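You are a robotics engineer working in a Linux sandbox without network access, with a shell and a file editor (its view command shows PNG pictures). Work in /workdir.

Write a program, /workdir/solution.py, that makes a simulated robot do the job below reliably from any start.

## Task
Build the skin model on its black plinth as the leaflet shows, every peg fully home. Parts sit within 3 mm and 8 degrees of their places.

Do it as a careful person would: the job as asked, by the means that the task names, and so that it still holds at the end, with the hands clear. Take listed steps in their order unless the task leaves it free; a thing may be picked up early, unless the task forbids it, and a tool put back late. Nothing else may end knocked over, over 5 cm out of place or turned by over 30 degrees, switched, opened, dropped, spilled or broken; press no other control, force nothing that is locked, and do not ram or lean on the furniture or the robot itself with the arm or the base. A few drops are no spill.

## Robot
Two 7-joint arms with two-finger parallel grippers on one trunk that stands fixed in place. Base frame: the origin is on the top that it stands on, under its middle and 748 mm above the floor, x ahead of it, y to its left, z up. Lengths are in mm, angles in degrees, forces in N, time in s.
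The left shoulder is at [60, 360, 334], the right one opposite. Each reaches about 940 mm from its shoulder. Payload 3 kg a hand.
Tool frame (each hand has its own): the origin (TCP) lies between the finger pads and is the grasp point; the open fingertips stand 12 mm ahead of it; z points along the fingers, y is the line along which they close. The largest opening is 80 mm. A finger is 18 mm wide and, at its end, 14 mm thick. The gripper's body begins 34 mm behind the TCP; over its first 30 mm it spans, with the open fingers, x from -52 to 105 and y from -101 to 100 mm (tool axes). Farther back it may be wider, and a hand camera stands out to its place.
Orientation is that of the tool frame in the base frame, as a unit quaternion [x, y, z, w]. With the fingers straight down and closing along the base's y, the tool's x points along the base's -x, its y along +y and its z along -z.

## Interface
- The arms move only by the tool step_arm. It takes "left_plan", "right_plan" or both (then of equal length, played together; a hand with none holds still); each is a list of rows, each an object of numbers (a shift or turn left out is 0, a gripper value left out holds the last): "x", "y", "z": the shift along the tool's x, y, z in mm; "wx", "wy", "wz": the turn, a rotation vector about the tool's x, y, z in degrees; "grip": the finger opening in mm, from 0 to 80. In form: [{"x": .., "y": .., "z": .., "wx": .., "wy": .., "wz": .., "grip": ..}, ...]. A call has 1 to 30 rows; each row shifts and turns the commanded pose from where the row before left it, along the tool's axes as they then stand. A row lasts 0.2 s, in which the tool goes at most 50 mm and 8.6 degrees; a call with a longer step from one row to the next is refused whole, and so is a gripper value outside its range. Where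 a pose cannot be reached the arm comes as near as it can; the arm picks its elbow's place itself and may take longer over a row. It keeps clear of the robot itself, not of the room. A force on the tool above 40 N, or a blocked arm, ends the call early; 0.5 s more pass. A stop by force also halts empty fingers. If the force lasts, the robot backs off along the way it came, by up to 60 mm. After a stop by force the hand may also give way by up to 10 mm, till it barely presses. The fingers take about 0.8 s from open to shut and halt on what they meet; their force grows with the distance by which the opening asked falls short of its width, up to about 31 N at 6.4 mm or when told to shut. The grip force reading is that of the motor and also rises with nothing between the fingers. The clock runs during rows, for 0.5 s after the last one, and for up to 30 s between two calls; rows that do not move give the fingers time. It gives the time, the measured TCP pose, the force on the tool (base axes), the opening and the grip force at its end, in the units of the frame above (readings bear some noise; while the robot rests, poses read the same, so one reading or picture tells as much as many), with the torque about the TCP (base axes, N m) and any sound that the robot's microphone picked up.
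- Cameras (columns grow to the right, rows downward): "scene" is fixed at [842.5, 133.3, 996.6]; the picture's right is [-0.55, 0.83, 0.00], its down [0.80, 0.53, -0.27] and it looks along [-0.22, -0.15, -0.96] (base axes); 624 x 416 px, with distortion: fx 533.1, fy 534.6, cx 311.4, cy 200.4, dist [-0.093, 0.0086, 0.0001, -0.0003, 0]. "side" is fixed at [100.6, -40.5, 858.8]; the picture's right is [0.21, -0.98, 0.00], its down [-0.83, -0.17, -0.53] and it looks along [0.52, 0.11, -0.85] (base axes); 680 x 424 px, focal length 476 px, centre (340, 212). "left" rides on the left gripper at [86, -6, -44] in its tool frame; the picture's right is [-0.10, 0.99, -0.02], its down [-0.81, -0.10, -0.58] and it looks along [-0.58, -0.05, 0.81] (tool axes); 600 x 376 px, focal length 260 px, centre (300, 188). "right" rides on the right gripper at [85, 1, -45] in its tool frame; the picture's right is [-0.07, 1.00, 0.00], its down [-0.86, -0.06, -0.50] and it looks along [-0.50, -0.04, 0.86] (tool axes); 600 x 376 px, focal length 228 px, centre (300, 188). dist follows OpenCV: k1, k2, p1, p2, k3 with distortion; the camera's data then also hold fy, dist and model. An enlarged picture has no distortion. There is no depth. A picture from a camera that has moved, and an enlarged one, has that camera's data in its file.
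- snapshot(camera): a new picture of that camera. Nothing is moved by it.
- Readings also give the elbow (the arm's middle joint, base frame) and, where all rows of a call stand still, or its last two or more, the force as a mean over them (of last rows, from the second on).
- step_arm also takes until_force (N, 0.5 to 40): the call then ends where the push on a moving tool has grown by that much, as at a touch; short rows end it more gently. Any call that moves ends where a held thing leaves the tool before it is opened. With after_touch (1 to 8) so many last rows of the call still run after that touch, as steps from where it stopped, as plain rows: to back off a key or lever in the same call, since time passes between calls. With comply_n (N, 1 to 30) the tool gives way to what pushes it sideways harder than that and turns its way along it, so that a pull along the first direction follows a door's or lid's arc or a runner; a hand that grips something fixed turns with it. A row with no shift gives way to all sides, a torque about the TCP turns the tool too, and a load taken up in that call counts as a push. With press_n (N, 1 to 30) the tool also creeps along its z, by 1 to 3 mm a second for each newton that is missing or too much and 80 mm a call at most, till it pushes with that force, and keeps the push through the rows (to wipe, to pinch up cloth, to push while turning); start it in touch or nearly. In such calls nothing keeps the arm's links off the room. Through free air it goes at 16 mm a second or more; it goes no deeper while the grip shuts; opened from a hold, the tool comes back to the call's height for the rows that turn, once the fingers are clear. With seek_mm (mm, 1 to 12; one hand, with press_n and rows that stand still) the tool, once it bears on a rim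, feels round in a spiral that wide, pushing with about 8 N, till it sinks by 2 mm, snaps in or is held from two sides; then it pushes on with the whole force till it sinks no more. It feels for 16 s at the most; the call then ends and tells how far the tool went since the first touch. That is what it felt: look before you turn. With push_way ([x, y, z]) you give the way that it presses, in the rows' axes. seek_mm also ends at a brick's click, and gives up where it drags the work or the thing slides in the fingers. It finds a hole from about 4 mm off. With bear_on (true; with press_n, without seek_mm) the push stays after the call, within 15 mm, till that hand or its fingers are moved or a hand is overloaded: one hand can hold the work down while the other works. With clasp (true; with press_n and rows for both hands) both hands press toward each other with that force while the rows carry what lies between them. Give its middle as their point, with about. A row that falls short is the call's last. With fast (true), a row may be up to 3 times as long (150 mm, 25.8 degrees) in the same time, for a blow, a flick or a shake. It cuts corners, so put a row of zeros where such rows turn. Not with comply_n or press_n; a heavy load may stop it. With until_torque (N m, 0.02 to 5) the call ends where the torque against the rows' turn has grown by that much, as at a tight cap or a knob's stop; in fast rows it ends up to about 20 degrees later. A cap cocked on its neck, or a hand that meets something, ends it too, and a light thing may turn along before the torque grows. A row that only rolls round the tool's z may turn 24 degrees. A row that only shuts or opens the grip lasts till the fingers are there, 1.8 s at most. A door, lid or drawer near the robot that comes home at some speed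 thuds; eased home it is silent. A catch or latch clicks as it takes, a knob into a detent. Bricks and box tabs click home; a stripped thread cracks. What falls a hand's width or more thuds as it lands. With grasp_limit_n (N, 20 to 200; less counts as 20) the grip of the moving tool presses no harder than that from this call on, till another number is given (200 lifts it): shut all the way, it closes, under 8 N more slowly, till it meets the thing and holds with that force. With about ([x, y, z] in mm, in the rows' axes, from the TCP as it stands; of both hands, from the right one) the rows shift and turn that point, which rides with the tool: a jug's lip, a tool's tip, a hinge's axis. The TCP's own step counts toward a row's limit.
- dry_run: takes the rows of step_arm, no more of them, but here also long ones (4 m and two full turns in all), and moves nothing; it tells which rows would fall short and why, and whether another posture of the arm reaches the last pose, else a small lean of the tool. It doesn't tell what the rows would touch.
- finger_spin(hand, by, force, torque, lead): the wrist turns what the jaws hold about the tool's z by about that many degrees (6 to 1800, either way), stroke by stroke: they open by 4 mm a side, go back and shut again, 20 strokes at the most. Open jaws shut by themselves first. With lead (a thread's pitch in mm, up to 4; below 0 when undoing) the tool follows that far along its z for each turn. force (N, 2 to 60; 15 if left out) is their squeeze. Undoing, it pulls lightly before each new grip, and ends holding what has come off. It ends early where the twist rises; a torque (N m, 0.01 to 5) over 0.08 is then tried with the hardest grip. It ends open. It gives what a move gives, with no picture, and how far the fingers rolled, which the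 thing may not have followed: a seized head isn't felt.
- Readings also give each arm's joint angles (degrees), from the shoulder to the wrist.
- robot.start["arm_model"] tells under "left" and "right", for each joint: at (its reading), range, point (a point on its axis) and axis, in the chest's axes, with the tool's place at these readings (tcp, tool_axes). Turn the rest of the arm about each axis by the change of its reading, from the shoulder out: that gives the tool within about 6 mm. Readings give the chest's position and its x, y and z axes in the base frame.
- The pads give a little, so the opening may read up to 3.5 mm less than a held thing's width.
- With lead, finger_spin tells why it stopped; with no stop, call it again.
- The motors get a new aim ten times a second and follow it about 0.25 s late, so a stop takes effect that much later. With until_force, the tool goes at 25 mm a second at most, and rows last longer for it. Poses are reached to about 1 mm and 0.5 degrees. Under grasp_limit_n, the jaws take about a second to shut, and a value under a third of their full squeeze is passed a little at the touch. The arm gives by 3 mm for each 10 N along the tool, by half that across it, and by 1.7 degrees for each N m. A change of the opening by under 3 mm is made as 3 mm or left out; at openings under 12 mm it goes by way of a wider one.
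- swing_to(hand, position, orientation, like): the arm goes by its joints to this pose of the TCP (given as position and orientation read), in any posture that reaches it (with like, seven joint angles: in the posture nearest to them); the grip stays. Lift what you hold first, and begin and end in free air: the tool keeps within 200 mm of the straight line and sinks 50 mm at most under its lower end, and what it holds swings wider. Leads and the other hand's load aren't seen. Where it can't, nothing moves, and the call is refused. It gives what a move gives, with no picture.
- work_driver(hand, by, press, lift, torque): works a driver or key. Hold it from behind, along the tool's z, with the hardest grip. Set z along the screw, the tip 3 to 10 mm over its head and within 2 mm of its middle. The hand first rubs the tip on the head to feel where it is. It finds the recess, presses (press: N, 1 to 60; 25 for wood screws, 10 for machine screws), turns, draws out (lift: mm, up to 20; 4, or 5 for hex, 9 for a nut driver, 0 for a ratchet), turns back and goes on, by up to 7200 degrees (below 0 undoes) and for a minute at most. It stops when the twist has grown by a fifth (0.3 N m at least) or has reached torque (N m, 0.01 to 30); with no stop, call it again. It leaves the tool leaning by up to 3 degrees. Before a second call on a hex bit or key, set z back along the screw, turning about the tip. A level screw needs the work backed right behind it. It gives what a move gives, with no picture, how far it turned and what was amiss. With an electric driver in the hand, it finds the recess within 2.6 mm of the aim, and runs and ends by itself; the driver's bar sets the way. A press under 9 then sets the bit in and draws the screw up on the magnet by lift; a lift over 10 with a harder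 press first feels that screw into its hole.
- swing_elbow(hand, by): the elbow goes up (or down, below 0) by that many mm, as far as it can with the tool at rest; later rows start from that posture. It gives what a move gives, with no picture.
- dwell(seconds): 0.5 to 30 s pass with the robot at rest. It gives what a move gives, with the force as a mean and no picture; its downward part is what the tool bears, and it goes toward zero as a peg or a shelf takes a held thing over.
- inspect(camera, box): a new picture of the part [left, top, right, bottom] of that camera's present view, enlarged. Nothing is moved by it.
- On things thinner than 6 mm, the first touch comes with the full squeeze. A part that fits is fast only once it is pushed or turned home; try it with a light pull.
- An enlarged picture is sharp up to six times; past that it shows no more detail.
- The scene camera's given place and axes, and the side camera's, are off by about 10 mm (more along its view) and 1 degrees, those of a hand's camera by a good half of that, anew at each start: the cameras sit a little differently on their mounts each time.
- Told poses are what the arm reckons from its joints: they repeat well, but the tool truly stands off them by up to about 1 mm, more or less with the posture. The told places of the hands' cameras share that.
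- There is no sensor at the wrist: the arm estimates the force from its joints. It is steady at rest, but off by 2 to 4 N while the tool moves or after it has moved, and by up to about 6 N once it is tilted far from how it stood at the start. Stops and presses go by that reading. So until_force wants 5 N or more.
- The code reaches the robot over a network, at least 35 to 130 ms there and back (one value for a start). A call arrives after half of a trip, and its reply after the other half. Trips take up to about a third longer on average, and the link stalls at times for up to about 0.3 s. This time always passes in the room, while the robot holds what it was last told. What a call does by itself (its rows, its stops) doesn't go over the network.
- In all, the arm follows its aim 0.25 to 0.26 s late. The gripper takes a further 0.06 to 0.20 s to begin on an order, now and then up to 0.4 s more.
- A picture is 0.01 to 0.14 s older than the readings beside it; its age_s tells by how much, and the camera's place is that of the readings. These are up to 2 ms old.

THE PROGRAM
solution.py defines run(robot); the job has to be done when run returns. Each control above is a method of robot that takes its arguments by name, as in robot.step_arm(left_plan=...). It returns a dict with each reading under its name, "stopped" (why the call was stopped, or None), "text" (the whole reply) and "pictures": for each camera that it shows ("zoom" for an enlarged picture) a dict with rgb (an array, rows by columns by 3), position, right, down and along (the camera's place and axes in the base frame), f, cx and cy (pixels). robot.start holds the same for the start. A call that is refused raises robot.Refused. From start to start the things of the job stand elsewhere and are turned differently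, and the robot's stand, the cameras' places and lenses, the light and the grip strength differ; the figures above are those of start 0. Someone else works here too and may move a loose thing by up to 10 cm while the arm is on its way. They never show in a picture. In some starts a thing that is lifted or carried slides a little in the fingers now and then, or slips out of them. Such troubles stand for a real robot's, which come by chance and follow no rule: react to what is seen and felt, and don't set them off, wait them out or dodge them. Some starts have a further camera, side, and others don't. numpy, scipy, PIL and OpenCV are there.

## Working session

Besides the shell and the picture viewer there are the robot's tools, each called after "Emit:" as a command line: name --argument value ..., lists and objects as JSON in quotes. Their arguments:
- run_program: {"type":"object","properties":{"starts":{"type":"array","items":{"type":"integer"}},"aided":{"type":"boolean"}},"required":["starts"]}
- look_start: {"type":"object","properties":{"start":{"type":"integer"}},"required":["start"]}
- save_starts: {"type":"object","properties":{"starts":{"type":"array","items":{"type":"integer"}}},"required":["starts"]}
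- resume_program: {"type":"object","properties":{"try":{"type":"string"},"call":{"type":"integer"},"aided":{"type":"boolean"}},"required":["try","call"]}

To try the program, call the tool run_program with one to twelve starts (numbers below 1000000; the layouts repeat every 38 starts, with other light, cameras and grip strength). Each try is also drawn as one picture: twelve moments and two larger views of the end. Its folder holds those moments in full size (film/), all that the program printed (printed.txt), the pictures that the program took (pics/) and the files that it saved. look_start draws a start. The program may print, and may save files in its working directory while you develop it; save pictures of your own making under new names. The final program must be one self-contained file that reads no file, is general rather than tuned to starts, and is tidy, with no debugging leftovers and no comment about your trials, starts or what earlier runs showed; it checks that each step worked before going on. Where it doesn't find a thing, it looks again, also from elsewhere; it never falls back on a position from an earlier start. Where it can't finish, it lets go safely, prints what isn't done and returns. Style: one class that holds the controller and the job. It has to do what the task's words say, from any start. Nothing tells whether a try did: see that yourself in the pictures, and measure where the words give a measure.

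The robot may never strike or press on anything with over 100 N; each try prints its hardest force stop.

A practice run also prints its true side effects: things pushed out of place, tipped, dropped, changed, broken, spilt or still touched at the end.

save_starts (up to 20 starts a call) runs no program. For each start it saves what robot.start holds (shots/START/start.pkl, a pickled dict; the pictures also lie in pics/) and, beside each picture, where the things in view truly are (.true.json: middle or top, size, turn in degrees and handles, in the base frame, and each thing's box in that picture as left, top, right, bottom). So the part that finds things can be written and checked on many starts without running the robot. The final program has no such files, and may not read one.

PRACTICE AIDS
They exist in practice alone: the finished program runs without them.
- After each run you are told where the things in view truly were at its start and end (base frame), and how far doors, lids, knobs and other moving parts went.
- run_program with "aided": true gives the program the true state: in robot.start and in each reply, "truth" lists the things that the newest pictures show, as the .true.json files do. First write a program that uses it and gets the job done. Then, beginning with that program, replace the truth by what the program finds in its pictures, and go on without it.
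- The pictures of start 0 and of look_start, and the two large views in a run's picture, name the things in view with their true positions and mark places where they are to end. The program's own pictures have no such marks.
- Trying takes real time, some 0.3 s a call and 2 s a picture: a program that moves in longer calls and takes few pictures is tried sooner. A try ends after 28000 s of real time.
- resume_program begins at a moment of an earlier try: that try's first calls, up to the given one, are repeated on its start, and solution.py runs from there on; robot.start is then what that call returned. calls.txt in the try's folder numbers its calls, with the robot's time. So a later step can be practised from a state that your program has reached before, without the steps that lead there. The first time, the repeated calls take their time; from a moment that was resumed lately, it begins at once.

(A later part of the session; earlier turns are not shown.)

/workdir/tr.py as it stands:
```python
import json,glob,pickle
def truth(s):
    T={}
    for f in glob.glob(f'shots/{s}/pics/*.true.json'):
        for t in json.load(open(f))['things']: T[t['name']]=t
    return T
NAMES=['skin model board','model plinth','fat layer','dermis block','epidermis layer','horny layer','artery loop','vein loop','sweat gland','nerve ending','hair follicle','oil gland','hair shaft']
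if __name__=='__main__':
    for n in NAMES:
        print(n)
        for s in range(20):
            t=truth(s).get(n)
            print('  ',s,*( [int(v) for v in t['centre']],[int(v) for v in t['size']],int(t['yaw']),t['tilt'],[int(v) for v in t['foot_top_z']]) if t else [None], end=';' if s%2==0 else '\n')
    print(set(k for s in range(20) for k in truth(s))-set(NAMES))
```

```bash
cd /workdir; cat src/70_planning.py
```

```text
    # ------------------------------------------------------------ planning

    def crowding(self, tool, width, world, loose, spares):
        """Rates the room for the gripper, open and shut: a cost, the opening and the loose parts in its way."""
        world = {name: pose for name, pose in world.items()
                 if np.linalg.norm(apply(pose, self.shapes[name].middle) - tool[:3, 3])
                 < self.shapes[name].radius + 210}
        palm_room = {name: clearance([(PALM, tool)], [(self.shapes[name], pose)], 25) for name, pose in world.items()}
        options = []
        for spare in spares:
            option = Record(tool=tool, opening=min(width + spare, 80), cost=(16 - spare) / 12, in_way=set())
            sweep = [(0, option.opening), (0, width), (14, option.opening), (14, width)][:4 if tool[2, 2] > -0.9 else 2]
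            fingers = [finger for lift, gap in sweep for finger in gripper(raised(tool, lift), gap)[1:]]
            for name, pose in world.items():
                finger_room = clearance(fingers, [(self.shapes[name], pose)], 8)
                if finger_room > 1.2 and palm_room[name] > 4:
                    option.cost += 2.5 * (1 / finger_room - 1 / 8) * (name not in ('table', 'board'))
                    option.cost += 16 * (1 / palm_room[name] - 1 / 25)
                else:
                    option.cost += 10 if name in loose else np.inf
                    option.in_way.add(name)
            options.append(option)
            if option.cost < 0.7:
                break
        return min(options, key=lambda option: option.cost)

    def elbow_room(self, hand, joints, things):
        """How far an arm in this posture keeps from the things; 0 if it comes near the parked other arm."""
        beads = limb(self.arms[hand], joints)[WRIST]
        apart = clearance([(PALM, forward(self.arms[hand], joints)[0][0]), *beads], self.parked[OTHER[hand]], 50) >= 50
        return clearance(beads, things) * apart

    def stations(self, tools, width, world, loose, spares=(16, 8)):
        """Those of the tool poses that a hand can take up, each with its hand, posture and cost."""
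        options = [self.crowding(tool, width, world, loose, spares) for tool in tools]
        options = [Record(**vars(option), index=i) for i, option in enumerate(options) if option.cost < np.inf]
        things, stations = [(self.shapes[name], pose) for name, pose in world.items()], []
        for hand in HANDS if options else ():
            arm = self.arms[hand]
            joints, margins = postures(arm, [option.tool for option in options])
            highs, high_margins = reach(arm, [self.overhead(option.tool) for option in options], joints, 12)
            for option, posture, high, margin in zip(options, joints, highs, np.minimum(margins, high_margins)):
                room = margin > 6 and min(self.elbow_room(hand, posture, things), self.elbow_room(hand, high, []))
                if room > 7:
                    across = max(0, -SIDE[hand] * option.tool[1, 3])
                    failed = sum(past.hand == hand and max(separation(past.tool, option.tool)) < 28
                                 for past in self.failures)
                    cost = option.cost + max(0, 15 / margin - 0.6) + 30 / room - 1 + across / 300 + failed
                    stations.append(Record(**dict(vars(option), cost=cost), hand=hand, joints=posture, failed=failed))
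        return stations

    def is_linked(self, station, tool):
        """Whether an arm gets from its station straight to this pose, turning either way round."""
        ways = (between(station.tool, tool, 40, long_way) for long_way in (False, True))
        return any(all(margin > 3 for _, margin in follow(self.arms[station.hand], station.joints, way))
                   for way in ways)

    def exact_grips(self, name, pose):
        """Ways to take a part by one of its holds."""
        part, lying = PARTS[name], abs(pose[2, 2]) < 0.8
        if part.round and lying:
            pose = pose @ turn('z', np.degrees(np.arctan2(pose[2, 1], pose[2, 0])))
        twins = [pose @ twin for twin in part.twins]
        if name == 'oil':
            twins += [twin @ frame((0, 0, part.height * self.scale)) @ turn('x', 180) for twin in twins]
        for (roll, x, z, width), pitch in itertools.product(part.holds, PITCHES):
            grip = frame(np.multiply((x, 0, z), self.scale)) @ fingers_down(roll, pitch)
            level = [twin for twin in twins if abs((twin @ grip)[2, 1]) < (0.2 if part.round else 0.5)]
            level = [twin for twin in level if (twin @ grip)[2, 2] < -0.55]
            by_stud = z - 12 > part.height
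            most = 1.5 if by_stud else 13 if lying else min(9, part.height - z + 7)
            for lift in [abs(pitch) / 10] if by_stud else (0, 3, 6, 9, 11, 13):
                if level and lift <= most:
                    tools = [raised(twin @ grip, lift) for twin in level]
                    cost = abs(x) / 15 + abs(pitch) / 18 + lift / 5 + (width != part.holds[0][3]) + 3 * by_stud
                    yield Record(cost=cost, width=width * self.scale, slack=0, twins=level, tools=tools,
                                 grip=inverse(level[0]) @ tools[0], shallow=by_stud or lying and lift > 7)

    def rough_grips(self, name, pose):
        """Ways to take a part from above, however it is rolled, if only to lay it down elsewhere."""
        shape, size = self.shapes[name], self.shapes[name].size
        for share, sense, lift in itertools.product((0, -0.1, 0.1, -0.2, 0.2, -0.35, 0.35), (1, -1), (0, 3, 6)):
            along = sense * pose[:3, size.argmax()]
            across = unit(np.cross(along, (0, 0, 1)))
            tool = frame(apply(pose, shape.middle) + share * size.max() * along,
                         np.c_[along, across, np.cross(along, across)])
            section = (apply(pose, shape.skin) - tool[:3, 3]) @ tool[:3, :3]
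            low, high = np.percentile(section[abs(section[:, 0]) < 9], (0, 100), axis=0)
            depth = min(high[2] - low[2] - 1.5, 20) - lift
            if abs(along[2]) < 0.7 and depth > 2 + lift and abs(share) * size.max() < 60:
                tool = tool @ frame((0, (low[1] + high[1]) / 2, low[2] + depth - 12))
                yield Record(cost=3 + 6 * abs(share) + lift / 3, width=high[1] - low[1], slack=20, twins=[pose],
                             tools=[tool], grip=inverse(squared(pose, shape.middle, tool[:3, 2])) @ tool,
                             shallow=depth < 7 and not lift)

    def grips(self, name, pose, rough):
        """Ways to hold a part that lies at this pose, the plainest first.  Each has a cost, the width between the
        fingers and its `slack`, the tool's pose on the part, and the part's twin poses with the tool's for each."""
        ways = [*self.exact_grips(name, pose), *(self.rough_grips(name, pose) if rough else ())]
        ways = [way for way in ways if clearance([(PALM, way.tools[0])], [(self.shapes[name], pose)], 3) >= 3]
        return sorted(ways, key=lambda way: way.cost)

    def plan(self, name, seat, world, loose):
        """The best way to take a part from where it lies in this world to the seat, or None."""
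        goals = [world[seat.host] @ seat.pose @ twin for twin in PARTS[name].twins]
        others = {other: pose for other, pose in world.items() if other != name}
        arriving = [(self.shapes[name], raised(goals[0], height)) for height in (0, 15, 30)]
        on_seat = {other for other in loose
                   if other in others and clearance(arriving, [(self.shapes[other], others[other])]) < 2}
        best = Record(cost=np.inf)
        for way in self.grips(name, world[name], rough=not seat.entry and world[name][2, 2] < 0.98):
            if way.cost + 0.8 > best.cost or name in LAYERS and seat.entry and way.cost > 4.5:
                break
            picks = [pick for pick in self.stations(way.tools, way.width, others, loose)
                     if way.cost + pick.cost < best.cost and pick.failed < TRIES]
            if not picks:
                continue
            places = self.stations([goal @ way.grip for goal in goals], way.width, others, loose)
            pairs = [(way.cost + pick.cost + place.cost + abs(pick.joints - place.joints).max() / 250, pick, place)
                     for pick, place in itertools.product(picks, places) if pick.hand == place.hand]
            for cost, pick, place in sorted(pairs, key=lambda pair: pair[0])[:12]:
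                if cost < best.cost and self.is_linked(pick, place.tool):
                    best = Record(cost=cost, name=name, pick=pick, place=place, way=way, handover=None,
                                  pose=way.twins[pick.index], in_way=pick.in_way | place.in_way | on_seat,
                                  seat=Record(**dict(vars(seat), pose=seat.pose @ PARTS[name].twins[place.index])))
        return best if best.cost < np.inf else None

    def rehearse(self, world, last=None):
        """Goes through the rest of the job in thought; yields each part that would have to be moved first."""
        world, loose, name = dict(world), self.unbuilt(), ''
        while loose and name != last:
            name = loose.pop(0)
            seat = self.seat(name)
            if name in world:
                plan = self.plan(name, seat, world, loose)
                yield from sorted(plan.in_way) if plan else [name]
            world[name] = world[seat.host] @ seat.pose

    def table_seats(self, name, pose):
        """Free places on the table, well away from the plinth, for a part that lies as at this pose."""
        shape, board = self.shapes[name], self.poses['board']
        attitude = frame(rotation=squared(pose, shape.middle)[:3, :3]) @ frame(-shape.middle)
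        low, high = np.percentile(apply(attitude, shape.corners), (0, 100), axis=0)
        sole = box(*(np.arange(a - 10, b + 11, 4) for a, b in zip(low[:2], high[:2])), (0,))
        others, inland, seats = self.things(name, 'board', 'table'), self.inland(), []
        free = self.bare & (inland > 15)
        samples = self.rng.uniform((300, -570, 0), (700, 570, 360), (int(250 * shape.radius), 3))
        for x, y, yaw in samples[look_up(free & (inland > 70) & (self.open_ground(name) > 10), samples)]:
            place = frame((x, y, self.table_height() - low[2])) @ turn('z', yaw)
            cells = ((apply(place, sole) - GRID_ORIGIN) / CELL).T[1::-1]
            spots, edge = apply(inverse(board) @ place, sole)[:, :2], self.shapes['board'].high[:2]
            on_board = (abs(spots) < edge).all(1)
            level = on_board.all() == on_board.any()
            if level and spots[:, 1].min() > -edge[1] and ndimage.map_coordinates(free, cells, order=0).all():
                place = raised(place, -self.shapes['board'].low[2] * on_board[0]) @ attitude
                room = clearance([(shape, place)], others, 50)
                tall = clearance([(shape, place)], self.thing('plinth') + self.thing('leaflet'), 170)
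                if room > 15 and tall > 40:
                    distance, angle = separation(pose, place)
                    distance += separation(self.poses['plinth'], place)[0]
                    seats.append((distance + angle * (name in LAYERS) - 4 * room - 4 * tall + 600 * (tall < 95), place))
        taken = [], []
        for _, place in sorted(seats, key=lambda option: option[0]):
            same_side = taken[int(place[1, 3] > 0)]
            if len(same_side) < 16 and all(max(separation(place, other)) > 30 for other in same_side):
                same_side.append(place)
                yield Record(host='table', pose=inverse(self.poses['table']) @ place, entry=0)

    def spare_seats(self, name):
        """Places where a part can wait, the handiest first."""
        part, pose = PARTS[name], self.poses[name]
        yield from self.holder_seats(name)
        if not part.spares:
            yaw = np.degrees(np.arctan2(pose[1, 0], pose[0, 0]))
            yield from self.table_seats(name, frame(self.middle(name)) @ turn('z', yaw))
        if name not in LAYERS and abs(pose[2, 2]) < 0.7:
            yield from self.table_seats(name, pose)
        if name in LAYERS and name == self.unbuilt()[0]:
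            yield self.seat(name)

    def meeting(self, name, ends):
        """Where both hands can hold a layer at once: each one's tool pose and posture, or None.
        `ends` are the ways and stations by which it is picked up and set down."""
        things, y = self.things(name), self.middle(name)[1]
        grips = {station.hand: way.grip for way, station in ends}
        bodies = [(PALM, grip @ frame((0, 0, back))) for grip in grips.values() for back in (0, -HANDOVER_ROOM)]
        bodies.append((self.shapes[name], UPRIGHT))
        options = []
        for side, yaw, roll in itertools.product((200, 80), range(0, 360, 30), (45, -45, 90, -90)):
            place = frame((520, np.clip(y, -side, side), self.table_height() + 90)) @ turn('z', yaw) @ turn('x', roll)
            if all((place @ grip)[2, 2] < 0.05 for grip in grips.values()):
                while clearance([(shape, place @ pose) for shape, pose in bodies], things, 40) < 40:
                    place = raised(place, 15)
                stands, least = {}, 30
                for hand, grip in grips.items():
                    (joints,), (margin,) = postures(self.arms[hand], [place @ grip])
                    away = place @ grip @ frame((0, 0, -HANDOVER_ROOM))
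                    least = min(least, margin, *reach(self.arms[hand], [away, self.overhead(away)], [joints] * 2)[1])
                    stands[hand] = Record(tool=place @ grip, joints=joints, limb=limb(self.arms[hand], joints)[WRIST])
                left, right = (stands[hand].limb for hand in HANDS)
                if least > 10 and clearance(left, right, 50) >= 50 and clearance(left + right, things, 20) >= 20:
                    options.append((place[2, 3] / 10 - least, stands))
        options = (stands for _, stands in sorted(options, key=lambda option: option[0]))
        return next((stands for stands in options
                     if all(self.is_linked(end, stands[end.hand].tool) for _, end in ends)), None)

    def plan_handover(self, name, seat):
        """A way to set a fallen layer upright at the seat by passing it from hand to hand, or None."""
        others, loose = self.without(name), self.unbuilt()
        ends = []
        for pose, rough in (self.poses[name], True), (self.poses[seat.host] @ seat.pose, False):
            ways = [way for way in self.grips(name, pose, rough) if way.grip[0, 3] * np.sign(way.grip[0, 0]) > 25]
            ends.append([(way, stand) for way in ways for stand in self.stations(way.tools, way.width, others, loose)])
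        pairs = sorted(itertools.product(*ends), key=lambda pair: sum(way.cost + stand.cost for way, stand in pair))
        pairs = (((way, pick), (second, place)) for (way, pick), (second, place) in pairs
                 if pick.hand != place.hand and pick.failed < TRIES
                 and clearance(gripper(way.grip, way.width), gripper(second.grip, 80), 35) >= 35)
        for (way, pick), (second, place) in itertools.islice(pairs, 12):
            stands = self.meeting(name, [(way, pick), (second, place)])
            if stands:
                return Record(cost=way.cost + pick.cost + place.cost, name=name, pick=pick, place=place, way=way,
                              handover=Record(way=second, stands=stands), pose=self.poses[name],
                              in_way=pick.in_way | place.in_way, seat=seat)
        return None

    def plan_aside(self, name, avoid):
        """A way to move a part to where it hinders nothing, keeps off the bodies to avoid and can be
        taken when its turn comes, if only by way of a holder."""
        fallen, loose, best = name in LAYERS and self.poses[name][2, 2] < 0.7, self.unbuilt(), None
        for seat in self.spare_seats(name):
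            world = dict(self.poses, **{name: self.poses[seat.host] @ seat.pose})
            if clearance([(self.shapes[name], world[name])], avoid) < 12:
                continue
            plan = self.plan_handover(name, seat) if fallen else self.plan(name, seat, self.poses, loose)
            if plan and (not best or (len(plan.in_way), plan.cost + 2) < (len(best.in_way), best.cost)):
                holders = [] if seat.entry or best and best.seat.entry else self.holder_seats(name)
                by_holder = any(self.plan(name, holder, world, loose) for holder in holders)
                if by_holder or name not in self.rehearse(world, name):
                    best = plan
                    if not plan.in_way and plan.cost < plan.way.cost + 5:
                        break
        return best

    def shoves(self, name):
        """Ways to push a part over the table: a frame whose x is the line of the push, and the part's
        motion for each length of it.  Pushed off its middle, a part turns about its far end."""
        shape, middle = self.shapes[name], self.middle(name)
        half = self.poses[name][:3, shape.size.argmax()] * (1, 1, 0) * shape.size.max() / 2
        heading, lengths = np.degrees(np.arctan2(half[1], half[0])), (12, 24, 36, 50, 70, 95, 125, 160, 200)
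        for angle in range(0, 360, 30) if name == 'oil' else (0, 8, -8, 90, -90, 180, 172, -172):
            line = frame(middle) @ turn('z', heading + angle)
            yield line, {length: frame(length * line[:3, 0]) for length in lengths if length < 3.5 * shape.radius}
        for angle, end, share in itertools.product((90, -90), (half, -half), (0.4, 0.7, 0.9)):
            line, lever = frame(middle + share * end) @ turn('z', heading + angle), (1 + share) * end
            spin = np.r_[0, 0, 0, np.cross(lever, line[:3, 0])] / (lever @ lever + 1)
            yield line, {length: nudged(UPRIGHT, length * spin, middle - end)
                         for length in lengths if length ** 2 < 0.4 * lever @ lever}

    def pushers(self, name, line):
        """Stations, best first, at which the shut fingers stand just behind a part on the line of a push."""
        (bottom, top), tools, costs = height_range(self.thing(name)), [], []
        skin = apply(inverse(line) @ self.poses[name], self.shapes[name].skin)
        for share, side in itertools.product(np.linspace(0, 1, 5 if top > bottom + 9 else 1), (0, 5, -5)):
            tip = bottom + 1.8 + share * min(top - bottom - 5, 22) - line[2, 3]
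            along, _, up = skin[(abs(skin[:, 1] - side) < 6) & (skin[:, 2] > tip)].T
            if not len(up) or up[along < along.min() + 2].max() < tip + (3.5 if share else 1.5):
                continue
            for yaw, pitch in itertools.product(range(0, 360, 45), (0, 25, -25)):
                tips = line @ frame((along.min() - 25, side, tip + abs(pitch) / 9))
                tool = tips @ fingers_down(yaw, pitch) @ frame((0, 0, -12))
                for _ in range(3):
                    tool = frame(line[:3, 0] * (clearance(gripper(tool, 0)[1:], self.thing(name)) - 2.2)) @ tool
                tools.append(tool)
                costs.append(3 * share + abs(side) / (2 if yaw % 180 else 10) + yaw % 90 / 20 + abs(pitch) / 25)
        stands = self.stations(tools, 0, self.poses, [], spares=[0])
        for stand in stands:
            stand.cost += costs[stand.index]
        return sorted(stands, key=lambda stand: stand.cost)

    def plan_push(self, name):
        """A way to push a part to where it can be taken, or at least has more room; or None."""
        shape, pose, others, inland = self.shapes[name], self.poses[name], self.without(name), self.inland()
        room, grips = self.open_ground(name), [way for way in self.rough_grips(name, pose) if way.cost < 4.3]
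        level = skyline(self.thing('board'), 0) < height_range(self.thing(name))[0] + 4
        cramped = (np.minimum(room, inland) < 60) | ~level
        prospect = np.minimum(room, 80) / 3 - ndimage.distance_transform_edt(cramped) * CELL / 4

        def ease(motion):
            takers = [self.stations([motion @ way.tools[0]], way.width, others, [], spares=[16])
                      for way in grips[::2] + grips[1:2]]
            return 25 * np.sqrt(sum(map(bool, takers))) + look_up(prospect, apply(motion, self.middle(name)))

        def leeway(motion):
            return clearance([(shape, motion @ raised(pose, 3))], self.things(name), 2)

        options, at_rest = [], ease(UPRIGHT)
        for line, motions in self.shoves(name):
            gains, most = {}, np.inf
            for length, motion in motions.items():
                ahead = apply(motion, self.middle(name)) + 40 * line[:3, 0]
                if length > most or leeway(motion) < leeway(UPRIGHT) - 1 or look_up(inland, ahead) < 20:
                    break
                if not look_up(self.bare, apply(motion @ pose, shape.skin)).all():
                    most = min(most, length + 25)
                gains[length] = ease(motion) - at_rest - length / 8
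            if max(gains.values(), default=0) > 1:
                options.append(({length: gain for length, gain in gains.items() if gain > 1}, line))
        best = Record(merit=-np.inf)
        for gains, line in sorted(options, key=lambda option: -max(option[0].values())):
            starts = self.pushers(name, line)[:25] if max(gains.values()) - 12 > best.merit else []
            for start, length in itertools.product(starts, sorted(gains, key=gains.get, reverse=True)[:3]):
                merit = gains[length] - 5 * start.cost
                path = between(start.tool, frame(line[:3, 0] * (length + 3)) @ start.tool, 10)
                stands = self.stations(path, 0, others, [], spares=[0]) if merit > best.merit else []
                if sum(stand.hand == start.hand for stand in stands) == len(path):
                    best = Record(merit=merit, name=name, seat=None, start=start, end=path[-1])
        return best if best.merit > -np.inf else None

    def plan_room(self, name, waiting=(), avoid=()):
        """The first step toward moving a part out of the way, which may be to move a neighbour; or None."""
        plan, waiting = self.plan_aside(name, avoid), (name, *waiting)
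        if plan and plan.in_way:
            hands = gripper(plan.pick.tool, plan.pick.opening) + gripper(plan.place.tool, plan.place.opening)
            plan = None if plan.in_way & set(waiting) else self.plan_room(min(plan.in_way), waiting, [*avoid, *hands])
        if not plan and (self.poses[name][2, 2] < 0.7 or not PARTS[name].spares):       # else a push would tip it
            plan = self.plan_push(name)
        surroundings = [(scaled(KNUCKLE, 1.8), frame(self.middle(name)))]
        for other in self.rng.permutation(self.unbuilt()).tolist() if len(waiting) == 1 else ():
            if not plan and other in self.without(name) and clearance(surroundings, self.thing(other)) < 0:
                plan = self.plan_room(other, waiting, surroundings)
        return plan

    def vantages(self, hand, points, names, eye):
        """Poses and postures, best first, from which a free hand sees how the named things meet
        at these points, and from another side than the given eye."""
        arm, worker = self.arms[hand], self.body(OTHER[hand])
        target, size = points.mean(0), np.ptp(points, axis=0) / 2 + 1
        x, y, _ = eye - target

        def is_free(posture):
            own = gripper(forward(arm, posture)[0][0], 80) + limb(arm, posture)[FOREARM]
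            return clearance(own, worker, 55) >= 55 and clearance(own, self.things(), 30) >= 30

        tools, merits = [], []
        viewpoints = itertools.product(range(0, 360, 15), (20, 32, 46), (300, 380), (0, -15, -30))
        for bearing, elevation, distance, pitch in viewpoints:
            ray = (turn('z', bearing) @ turn('y', -elevation))[:3, 0]
            tools.append(frame(target + distance * ray) @ fingers_down(bearing + 180, pitch)
                         @ frame(-self.mounts[hand][:3, 3]))
            framed = project(self.camera_at(hand, tools[-1]), points)[2].mean()
            crosswise = abs(np.sin(np.radians(bearing) - np.arctan2(y, x)))
            merits.append(1.5 * crosswise + framed - elevation / 200 - distance / 1000)
        joints, margins = postures(arm, tools)
        merits, options = np.array(merits) + np.minimum(margins, 25) / 100, []
        for i in np.argsort(-merits):
            if margins[i] > 8 and len(options) < 30 and is_free(joints[i]):
                camera, shares = self.camera_at(hand, tools[i]), []
                for name in names:
                    camera.screens = []
                    edges = visible_edges(camera, self.shapes[name], self.poses[name], [])[0]
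                    edges = edges[(abs(edges - target) < size).all(1)]
                    camera.screens = gripper(tools[i], 80) + worker
                    shares.append(in_sight(camera, edges, self.things(name)).sum() / (len(edges) + 1))
                options.append((merits[i] + min(shares) + np.mean(shares), i))
        for _, i in sorted(options, reverse=True):
            high, margin = reach(arm, [self.overhead(tools[i])], [joints[i]])
            path = np.vstack([np.linspace(self.joints(hand), high[0], 10), np.linspace(high[0], joints[i], 4)])
            if margin[0] > 4 and all(map(is_free, path)):
                yield tools[i], joints[i]
```

```bash
cd /workdir; cat clean.py; echo ------; cat t2.py; echo ------; cat t8.py; echo -----; cat debug.py; echo; cat ed.py; cat src/35_parts.py
```

```text
from offline import *
import json
class Clean:
    "replays the pictures of a run without debug data"
    def __init__(s,d):
        s.d='runs/'+d; s.start=pickle.load(open('shots/%s/start.pkl'%d.split('start')[1],'rb'))
        s.files={int(os.path.basename(f).split('_')[0]):f for f in glob.glob(s.d+'/pics/*.png')}
        s.calls=[l.split() for l in open(s.d+'/calls.txt')]; s.time={int(c[0]):float(c[1]) for c in s.calls}
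        F=[f for i,f in sorted(s.files.items()) if i]; I=[int(c[0]) for c in s.calls if c[3] in('snapshot','inspect')]; assert len(F)==len(I),(len(F),len(I)); s.files=dict(zip(I,F))
        it=iter((1,2,3,4)); s.snapshot=lambda camera:{'pictures':{camera:s.pic(next(it))}}; s.inspect=lambda camera,box:{'pictures':{'zoom':s.pic(next(it))}}
        s.B=K.SkinModelBuilder(s); s.surveys=[]; last='right'
        for a,b in zip(s.calls,s.calls[1:]):
            if b[3]=='snapshot' and a[3]=='swing_to':
                i=int(b[0]); h='left' if 'left' in s.files[i] else 'right'
                if h=='left' and last=='right': s.surveys.append([])
                s.surveys[-1].append(i); last=h
    def pic(s,i): return dict(json.load(open(s.files[i][:-3]+'json')),rgb=np.array(Image.open(s.files[i]).convert('RGB')))
    def put(s,h,T):
        s.B.state.update({h+'_position':T[:3,3],h+'_orientation':K.Rotation.from_matrix(T[:3,:3]).as_quat(),h+'_finger_gap':80,h+'_joint angles':K.postures(s.B.arms[h],[T])[0][0]})
    def view(s,i):
        h='left' if 'left' in s.files[i] else 'right'; p=s.pic(i); s.put(h,K.read_camera(p).pose@K.inverse(s.B.mounts[h])); s.put(K.OTHER[h],K.PARKING[K.OTHER[h]]); return s.B.as_view(h,p)
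    def survey(s,k):
        s.V=[]
        def lr(h,_):
            V=[s.view(i) for i in s.surveys[k] if h in s.files[i]]; s.V+=V; return V
        s.B.look_round=lr; s.B.survey(); return s.B
    def save(s,k): pickle.dump({a:v for a,v in vars(s.B).items() if a in('poses','mount_error','white','table','bare','scale')},open(s.d+'/mem%d.pkl'%k,'wb'))
    def load(s,k): vars(s.B).update(pickle.load(open(s.d+'/mem%d.pkl'%k,'rb'))); s.B.rescale(s.B.scale); return s.B
    def views(s,k): return [s.view(i) for i in s.surveys[k]]
    def show(s,idx,cols=3,name='v/a.png'):
        ims=[s.pic(i)['rgb'] for i in idx]
        for i,im in zip(idx,ims): cv2.putText(im,'%d %ds'%(i,s.time[i]),(5,20),0,.7,(255,255,0),2)
        grid(ims,cols,name)
if __name__=='__main__':
    C=Clean(sys.argv[1]); print([(k,v[0],round(C.time[v[0]])) for k,v in enumerate(C.surveys)][:14])
    for k in range(1 if '32' in sys.argv[1] else 5):
        B=C.survey(k); C.save(k); print(k,{n:B.middle(n)[:2].round().tolist() for n in ('horny','epidermis','hair') if n in B.poses},flush=True)
def pair(C,i,gaps=(80,80)):
    P=[C.pic(i),C.pic(i+1)]
    for h,p,g in zip(K.HANDS,P,gaps): C.put(h,K.read_camera(p).pose@K.inverse(C.B.mounts[h])); C.B.state[h+'_finger_gap']=g
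    return [C.B.as_view(h,p,C.B.cast[h]) for h,p in zip(K.HANDS,P)]
D=lambda a,b:np.r_[(K.inverse(a)@b)[:3,3],np.degrees(K.rotation_between(K.UPRIGHT,K.inverse(a)@b))].round(1)
------
from offline import *
import sys
def rig(B,out):
    def tr(p):
        B.poses[p.name]=B.poses[p.seat.host]@p.seat.pose
        aside=p.seat.host in('table','holders')
        if aside or getattr(p,"cost",9)>5.9: out.append(pdesc(p)+('->%s'%B.middle(p.name)[:2].round() if aside else ''))
    def dr(p):
        sh=(p.end-p.start.tool)[:3,3]; L=round(np.linalg.norm(sh)-3)
        line,m=min(((l,m) for l,m in B.shoves(p.name) if l[:3,0]@K.unit(sh)>.9999 and L in m),key=lambda o:abs((p.start.tool-o[0])[:3,3]@o[0][:3,1]))
        out.append('PUSH %s %s %s off%.0f z%.0f'%(p.name,p.start.hand[0],sh[:2].round(),np.linalg.norm(line[:3,3]-B.middle(p.name)),K.height_range(K.gripper(p.start.tool,0))[0]-K.height_range(B.thing(p.name))[0]))
        B.poses[p.name]=m[L]@B.poses[p.name]
    B.transfer=tr; B.push=dr; B.survey=lambda:0
def sim(B,tag=''):
    t=time.time(); out=[]; rig(B,out)
    try: B.assemble()
    except K.Setback as e: out.append('FAIL '+str(e))
    print(tag,'%.0fs'%(time.time()-t),'; '.join(out),flush=True)
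if __name__=='__main__':
    for s in sys.argv[1:]:
        if ':' in s:
            d,i=s.split(':'); R=Run(d); m=[m for m in R.marks if m[1]<=int(i)][-1]; sim(R.at(m[1],m[2]),s)
        else: sim(world(int(s)),s)
------
from t2 import *
F=[d for s,d in firsts() if s<38]+['021_start62']
for d in F[int(sys.argv[1])::2]:
    R=Run(d); B=R.at(R.marks[0][1],R.marks[0][2]); t=time.time(); out=[]; rig(B,out); tr=B.transfer
    def f(p):
        r=[round(B.elbow_room(s.hand,s.joints,B.things(p.name))) for s in (p.pick,p.place)]; tr(p)
        if min(r)<30: out.append(str(r))
    B.transfer=f
    try: B.assemble()
    except K.Setback as e: out.append('FAIL '+str(e))
    print(d[9:],'%.0fs'%(time.time()-t),'; '.join(re.sub(r' o\d.*','',o) for o in out),flush=True)
-----


import time as _time, pickle as _pickle, copy as _copy, traceback as _tb
np.set_printoptions(precision=1, suppress=True, linewidth=200)
def _d(a, b):
    o = inverse(a) @ b
    return np.r_[o[:3, 3], np.degrees(rotation_between(UPRIGHT, o))]
class Debug(SkinModelBuilder):
    def __init__(s, r):
        s.t0 = _time.time(); s.f = open('dbg.txt', 'w'); s.meta = []; s.marks = []; s.ncall = 0
        super().__init__(r)
        _pickle.dump({k: v for k, v in r.start.items() if k != 'pictures'}, open('start.pkl', 'wb'))
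    def log(s, *a): print('%4d %4d #%d' % (_time.time() - s.t0, s.state['time'], len(s.meta)), *a, file=s.f, flush=True)
    def mem(s): return _copy.deepcopy({k: v for k, v in vars(s).items() if k not in ('robot', 'f', 'meta', 'marks', 'shapes', 'state', 'arms', 'table', 'bare', 'parked', 'failures')} | {'state': {k: v for k, v in s.state.items() if k.startswith(('left', 'right', 'time'))}})
    def as_view(s, hand, p, cast=1):
        s.meta.append((hand, {k: v for k, v in p.items() if k != "rgb"} | {"cast": cast}, s.mem()))
        return super().as_view(hand, p, cast)
    def command(s, control, **k):
        def c(**k):
            r = control(**k); h = k.get('hand') or ('left' if 'left_plan' in k else 'right')
            if r['stopped']: s.log('   stop', h, r['stopped'][:75], np.array(r[h + '_position']), np.array(r[h + '_ft_force']))
            return r
        return super().command(c, **k)
    def survey(s, *a):
        s.log('survey'); super().survey(*a); s.log('surveyed; missing', [n for n in PARTS if n not in s.poses], 'unbuilt', s.unbuilt())
        s.marks.append(('survey', len(s.meta), s.mem(), s.table, s.bare))
    def detect(s, views, n):
        r = super().detect(views, n); s.log('   detect', n, *([s.middle(n), 'up %.2f' % s.poses[n][2, 2], 'cred %.2f' % s.credibility(views, n)] if n in s.poses else ['NONE'])); return r
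    def is_still_there(s, views, n):
        r = super().is_still_there(views, n); c = s.credibility(views, n)
        if not r or c < .5: s.log('   still', n, r, '%.2f' % c)
        return r
    def transfer(s, p):
        g = inverse(p.pose) @ p.pick.tool
        s.log('PLAN %s->%s %s c%.1f x%.0f z%.0f p%.0f o%.0f/%.0f' % (p.name, p.seat.host, p.pick.hand[0] + '>' * bool(p.handover) + 'R' * bool(p.way.slack), getattr(p, 'cost', 0), g[0, 3], g[2, 3], np.degrees(np.arccos(np.clip(-g[2, 2], -1, 1))), p.pick.opening, p.place.opening), s.middle(p.name))
        super().transfer(p)
    def push(s, p):
        s.log('PUSH', p.name, p.start.hand, p.start.tool[:3, 3], p.start.tool[:3, 2], (p.end - p.start.tool)[:3, 3]); super().push(p)
    def can_follow(s, h, r):
        ok = super().can_follow(h, r)
        if not ok: s.log('   route refused')
        return ok
    def feel_for_seat(s, seat):
        super().feel_for_seat(seat); s.log('   feel', s.state['stopped'])
    def follow_board(s, v):
        a = dict(s.poses); super().follow_board(v); d = np.array([separation(a[n], s.poses[n])[0] for n in ('holders', 'plinth')])
        if d.max() > .8: s.log('   SHIFT', d)
    def locate_closely(s, hand, n, views):
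        a = s.poses[n]; super().locate_closely(hand, n, views); s.log('   close', _d(a, s.poses[n]), '%.2f' % s.credibility(views[-1:], n))
    def credibility(s, *a):
        s.cred = super().credibility(*a); return s.cred
    def grasp(s, hand, n, way, o):
        try: super().grasp(hand, n, way, o)
        finally: s.log('   grasp', s.shut, '%.1f' % way.width, 'ev %.2f' % s.ev.edges, s.ev.count)
    def set_grip(s, hand, o):
        super().set_grip(hand, o)
        if o == 0: s.shut = s.gap(hand)
    def evidence(s, *a):
        s.ev = super().evidence(*a); return s.ev
    def watch(s, *a, **k):
        r = super().watch(*a, **k); hand = OTHER[s.load.hand]; s.log('   watch', s.tool(hand)[:3, 3], 'gap', s.gap(OTHER[hand]), *([] if r else ['NO VIEW'])); return r
    def measure(s, n, seat, *a):
        p = s.poses[n]
        try: return super().measure(n, seat, *a)
        finally: s.log('   meas', _d(p, s.poses[n]), 'seat', _d(s.poses[seat.host] @ seat.pose, s.poses[n]), '%.2f' % s.cred)
_si = Setback.__init__
def run(robot):
    b = Debug(robot)
    Setback.__init__ = lambda e, *a: (b.log('SETBACK', *a, *([b.tool(h)[:3, 3].round() for h in HANDS] if 'slip' in a[0] or 'hand' in a[0] else [])), _si(e, *a))[1]
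    try: b.build()
    except Exception: b.log(_tb.format_exc()); print(_tb.format_exc()[-600:])
    finally:
        import resource; b.log('end', resource.getrusage(0).ru_maxrss >> 10, 'MB', int(_time.process_time()), 'cpu'); _pickle.dump((b.meta, b.marks), open('meta.pkl', 'wb'))

import glob
def rep(a,b,cnt=1):
    hits=[(f,open(f).read()) for f in sorted(glob.glob('/workdir/src/*.py'))]
    n=sum(s.count(a) for f,s in hits)
    assert n==cnt or (cnt is None and n), (n,a)
    for f,s in hits:
        if a in s: open(f,'w').write(s.replace(a,b))
def sub(a,b,new):
    "replace from marker a up to marker b (None: end of file)"
    hits=[(f,open(f).read()) for f in sorted(glob.glob('/workdir/src/*.py'))]; hits=[(f,s) for f,s in hits if a in s]
    assert len(hits)==1 and hits[0][1].count(a)==1,(len(hits),a)
    f,s=hits[0]; i=s.index(a); j=s.index(b,i+1) if b else len(s); open(f,'w').write(s[:i]+new+s[j:])


# ---------------------------------------------------------------- what the leaflet shows

# Each part has a seat on its host, into which it sinks by `entry`.  `twins` are the turns that leave
# it the same, `flips` those that nearly do, `rests` the ways it can lie and `spares` the holders that
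# take it.  A hold is the fingers' turn about the part, their place along and up it, and its width there.
UPRIGHT = np.eye(4)


def layer(title, host, seat, height, width, hold, by_stud=()):
    places = (0, -18, 18, -36, 36, -50, 50) + (-70, 70) * (height < 20)
    return Record(title=title, host=host, seat=seat, entry=8, height=height, round=False, twins=[UPRIGHT],
                  flips=[UPRIGHT] + [turn(axis, 180) for axis in 'xyz'], rests=[UPRIGHT, turn('x', 90)], spares=[],
                  holds=[(roll, x, hold, width) for x in places for roll in (0, 180)] + list(by_stud))


def vessel(title, x):
    return Record(title=title, host='fat', seat=(x, -14, 16), entry=12, height=71, round=False,
                  twins=[UPRIGHT, turn('z', 180)], flips=[UPRIGHT, turn('x', 180)], spares=HOLDERS[3:5],
                  rests=[UPRIGHT, turn('x', 93), turn('y', 93)], holds=[(0, 0, 64, 7), (90, 0, 54, 27)])


def spindle(title, host, seat, entry, height, hold, width, spares, flips=()):
    return Record(title=title, host=host, seat=seat, entry=entry, height=height, round=True,
                  twins=[turn('z', angle) for angle in range(0, 360, 15)], flips=[UPRIGHT, *flips],
                  rests=[UPRIGHT, turn('x', 92)], spares=spares, holds=[(0, 0, hold, width)])


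PARTS = {
    'fat': layer('fat layer', 'plinth', (0, 0, 18), 28, 58, 21),
    'vein': vessel('vein loop', -45),
    'artery': vessel('artery loop', -95),
    'nerve': spindle('nerve ending', 'fat', (98, -14, 16), 12, 59, 45, 16.5, HOLDERS[:3]),
    'sweat': spindle('sweat gland', 'fat', (55, -14, 16), 12, 84, 72, 6, HOLDERS[:3]),
    'follicle': spindle('hair follicle', 'fat', (8, -14, 16), 12, 78, 68, 12, HOLDERS[:3], [turn('x', 180)]),
    'oil': spindle('oil gland', 'follicle', (0, 0, 48), 30, 14, 15, 25, []),
    'hair': spindle('hair shaft', 'follicle', (0, 0, 48), 30, 95, 72, 5, HOLDERS[5:],
                    [frame((0, 0, z)) @ turn('x', angle) for z in range(-30, 31, 10) for angle in (0, 180)]),
    'dermis': layer('dermis block', 'fat', (0, 15, 28), 60, 28, 58),
    'epidermis': layer('epidermis layer', 'dermis', (0, 0, 60), 16, 28, 16,
                       [(roll, -10, 29.5, 7.8) for roll in range(0, 360, 15)]),
    'horny': layer('horny layer', 'epidermis', (-40, 0, 16), 12, 28, 14.5),
}
LAYERS = ('fat', 'dermis', 'epidermis', 'horny')
SEARCH_ORDER = ('dermis', 'fat', 'epidermis', 'horny', 'vein', 'artery', 'sweat', 'follicle', 'oil', 'hair', 'nerve')
```

```bash
cd /workdir; cat offline.py; nproc; free -g; ls runs | tail -15; ls runs/025_start28 | head -20
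```

```text
import pickle,cv2,numpy as np,time
from PIL import Image
import core as K
from tr import truth
np.set_printoptions(precision=2,suppress=True,linewidth=200)
TN={'fat':'fat layer','dermis':'dermis block','epidermis':'epidermis layer','horny':'horny layer','artery':'artery loop','vein':'vein loop','sweat':'sweat gland','nerve':'nerve ending','follicle':'hair follicle','oil':'oil gland','hair':'hair shaft','plinth':'model plinth'}
def tposes(s):
    T=truth(s); sc=T['model plinth']['size'][0]/270; out={}
    for n,m in TN.items():
        t=T[m]
        if t['tilt']<8: out[n]=K.frame(t['centre'])@K.turn('z',t['yaw'])@K.frame(-sc*K.SHAPES[n].middle)
    out['board']=out['holders']=out['plinth']@K.frame((0,40*sc,0))
    return out,sc
def grid(ims,cols,name='v/a.png'):
    ims=list(ims)
    while len(ims)%cols: ims.append(ims[0]*0)
    Image.fromarray(np.vstack([np.hstack(ims[i:i+cols]) for i in range(0,len(ims),cols)]).astype(np.uint8)).save(name)
class Fake:
    def __init__(s,n): s.start=pickle.load(open(f'shots/{n}/start.pkl','rb'))
    def snapshot(s,camera): return s.start
    def inspect(s,camera,box): return {'pictures':{'zoom':s.start['pictures'][camera]}}
def load(s):
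    B=K.SkinModelBuilder(Fake(s)); V=[]
    for p in pickle.load(open(f'runs/010_start{s}/log.pkl','rb'))[1:]:
        B.state.update(p['st']); V.append(B.as_view(p['cam'],p))
    return B,V
def err(B,n,t):
    P=B.poses[n]; c=B.middle(n); yaw=np.degrees(np.arctan2(P[1,0],P[0,0])); tilt=np.degrees(np.arccos(P[2,2]))
    m=180 if n in('vein','artery') else 360
    dy=(yaw-t['yaw']+m/2)%m-m/2 if n in('vein','artery','fat','dermis','epidermis','horny','plinth') else 0
    return np.r_[c-t['centre'],dy,tilt-t['tilt']]
def draw(B,v,names=None,k=2,span=1.5):
    im=cv2.resize(v.rgb,None,fx=k,fy=k,interpolation=cv2.INTER_CUBIC)
    for n in names or B.poses:
        m=B.edges_of(v,n,span)
        if m is None: continue
        ok=m.strength*np.exp(-(m.offset/np.hypot(.6,.7*m.pixel))**4)>.5
        for q,o in zip(K.project(v,m.points)[0],ok): cv2.circle(im,tuple(((q+.5)*k-.5).round().astype(int)),1,(0,255,0) if o else (255,0,255),-1)
    return im

def world(s):
    B=K.SkinModelBuilder(Fake(s)); T=truth(s); tp,sc=tposes(s); B.rescale(sc); B.poses=tp
    for n in K.PARTS:
        t=T[TN[n]]
        if n not in tp:
            R=K.turn('z',t['yaw'])@K.turn('x',t['tilt'] if t['tilt']>45 else 0); tp[n]=K.frame(t['centre'])@R@K.frame(-sc*K.SHAPES[n].middle)
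    tp['table']=K.frame((0,0,tp['plinth'][2,3]-8*sc))
    l=[t for k,t in T.items() if 'leaflet' in k]
    c=l[0]['centre'] if l else (220,0)
    tp['leaflet']=K.frame((c[0]+100,c[1],tp['table'][2,3]))
    g=K.grid_points(np.argwhere(np.ones(K.GRID_SIZE[::-1])),0); B.table=B.bare=((abs(g[:,1])<490)&(g[:,0]<tp['board'][0,3]+175)).reshape(K.GRID_SIZE[::-1])
    if os.path.exists(f'w/{s}.pkl'): B.poses,sc,B.table,B.bare=pickle.load(open(f'w/{s}.pkl','rb')); B.rescale(sc)
    return B
def pdesc(p):
    if not p: return None
    g=K.inverse(p.pose)@p.pick.tool
    return '%s %s c%.1f x%.0f z%.0f p%.0f o%.0f/%.0f %s'%(p.name,p.pick.hand[0]+'>'*bool(p.handover)+'R'*bool(p.way.slack),getattr(p,'cost',0),g[0,3],g[2,3],np.degrees(np.arccos(np.clip(-g[2,2],-1,1))),p.pick.opening-p.way.width,p.place.opening-p.way.width,p.in_way or '')
import glob,copy,os,sys
class Run:
    def __init__(s,d):
        s.d=d=glob.glob(f'runs/{d}')[0]; s.meta,s.marks=pickle.load(open(d+'/meta.pkl','rb')); s.start=pickle.load(open(d+'/start.pkl','rb'))
        s.files=sorted((f for f in glob.glob(d+'/pics/*.png')),key=lambda f:int(os.path.basename(f).split('_')[0]))[-len(s.meta):]
        s.B=K.SkinModelBuilder(s)
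    def snapshot(s,camera): return Fake(0).start
    def inspect(s,camera,box): return Fake(0).inspect(camera,box)
    def at(s,i,mem=None):
        m=copy.deepcopy(mem or s.meta[i][2]); s.B.state.update(m.pop('state')); vars(s.B).update(m); s.B.rescale(s.B.scale)
        for k in s.marks:
            if k[1]<=i: s.B.table,s.B.bare=k[3:5]
        if mem: s.B.bare=s.B.bare|s.B.table&(K.skyline(s.B.things('table','board'),22)>s.B.table_height())
        return s.B
    def view(s,i):
        s.at(i); h,p,_=s.meta[i]; return s.B.as_view(h,dict(p,rgb=np.array(Image.open(s.files[i]).convert('RGB'))),p.get('cast',1))
    def views(s,a,b):
        V=[s.view(i) for i in range(a,b)]; return s.at(a),V
def remeasure(R,i,name,seat=None):
    V=[R.view(i),R.view(i+1)]; B=R.at(i); it=iter(V); B.look=lambda *a: next(it); seat=seat or B.seat(name); p=B.poses[name]
    try: B.measure(name,seat,None)
    except K.Setback as e: print(e)
    del B.look
    d=lambda a,b:np.r_[(K.inverse(a)@b)[:3,3],np.degrees(K.rotation_between(K.UPRIGHT,K.inverse(a)@b))].round(1)
    print(i,name,d(p,B.poses[name]),d(B.poses[seat.host]@seat.pose,B.poses[name]),'%.2f'%B.credibility(V,name))
    return B,V
import re
def meas_list(R):
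    out=[]; name=None
    for l in open(R.d+'/dbg.txt'):
        m=re.search(r'PLAN (\w+)->(\w+)',l)
        if m: name,host=m.groups()
        m=re.search(r'#(\d+) +meas',l)
        if m and host!='holders': out.append((name,int(m.group(1))-2))
    return out
def first(d):
    R=Run(d); V=[R.view(i) for i in range(16)]; B=R.at(16,R.marks[0][2])
    for v in V: v.pose=v.pose@B.mount_error[v.hand]; K.develop(v,B.white[v.hand])
    return B,V
def firsts():
    return sorted({int(d.split('start')[1]):d[5:] for d in sorted(glob.glob('runs/0[1-9]*')) if d>'runs/013' and os.path.exists(d+'/meta.pkl') and open(d+'/dbg.txt').read().count('#16 surveyed') and 'RESUMED' not in open(d+'/dbg.txt').read()}.items())
def topview(B,c,extra=(),r=170,k=1.2):
    im=np.zeros((int(2*r*k),)*2+(3,),np.uint8); px=lambda p:np.int32(np.c_[c[1]-p[:,1]+r,c[0]-p[:,0]+r]*k)
    cv2.fillConvexPoly(im,cv2.convexHull(px(K.grid_points(np.argwhere(B.table),0))),(200,200,200))
    col={'board':(130,160,190),'holders':(250,250,250),'plinth':(40,40,40),'fat':(220,200,40),'dermis':(230,150,150),'epidermis':(190,110,70),'horny':(220,190,140),'artery':(220,20,20),'vein':(30,60,220),'nerve':(255,255,220),'sweat':(20,170,80),'follicle':(150,70,190),'oil':(240,140,0),'hair':(0,0,0),'leaflet':(160,160,160)}
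    def pieces(sh,P):
        pts=sh.skin; h=np.maximum.reduceat(pts@sh.planes[:,:3].T+sh.planes[:,3],sh.starts,axis=-1)
        return [cv2.convexHull(px(K.apply(P,pts[m<.05]))) for m in h.T if (m<.05).any()]
    for n in col:
        if n in B.poses:
            for h in pieces(B.shapes[n],B.poses[n]): cv2.fillConvexPoly(im,h,col[n]); cv2.polylines(im,[h],True,tuple(int(v*.7) for v in col[n]))
    for sh,P in extra:
        for h in pieces(sh,P)[:1]: cv2.polylines(im,[h],True,(255,0,255))
    return im
def marked(s):
    d,i=s.split(':'); R=Run(d); m=[m for m in R.marks if m[1]<=int(i)][-1]; return R.at(min(m[1],len(R.meta)),m[2])
2
               total        used        free      shared  buff/cache   available
Mem:               3           0           3           0           0           3
Swap:              0           0           0
022_start101
022_start114
022_start56
022_start82
022_start83
022_start88
022_start92
022_start98
023_start98
024_start98
025_start28
025_start29
025_start30
025_start31
025_start32
calls.txt
film
film.png
mem0.pkl
mem1.pkl
mem2.pkl
mem3.pkl
mem4.pkl
pics
printed.txt
solution.py
```

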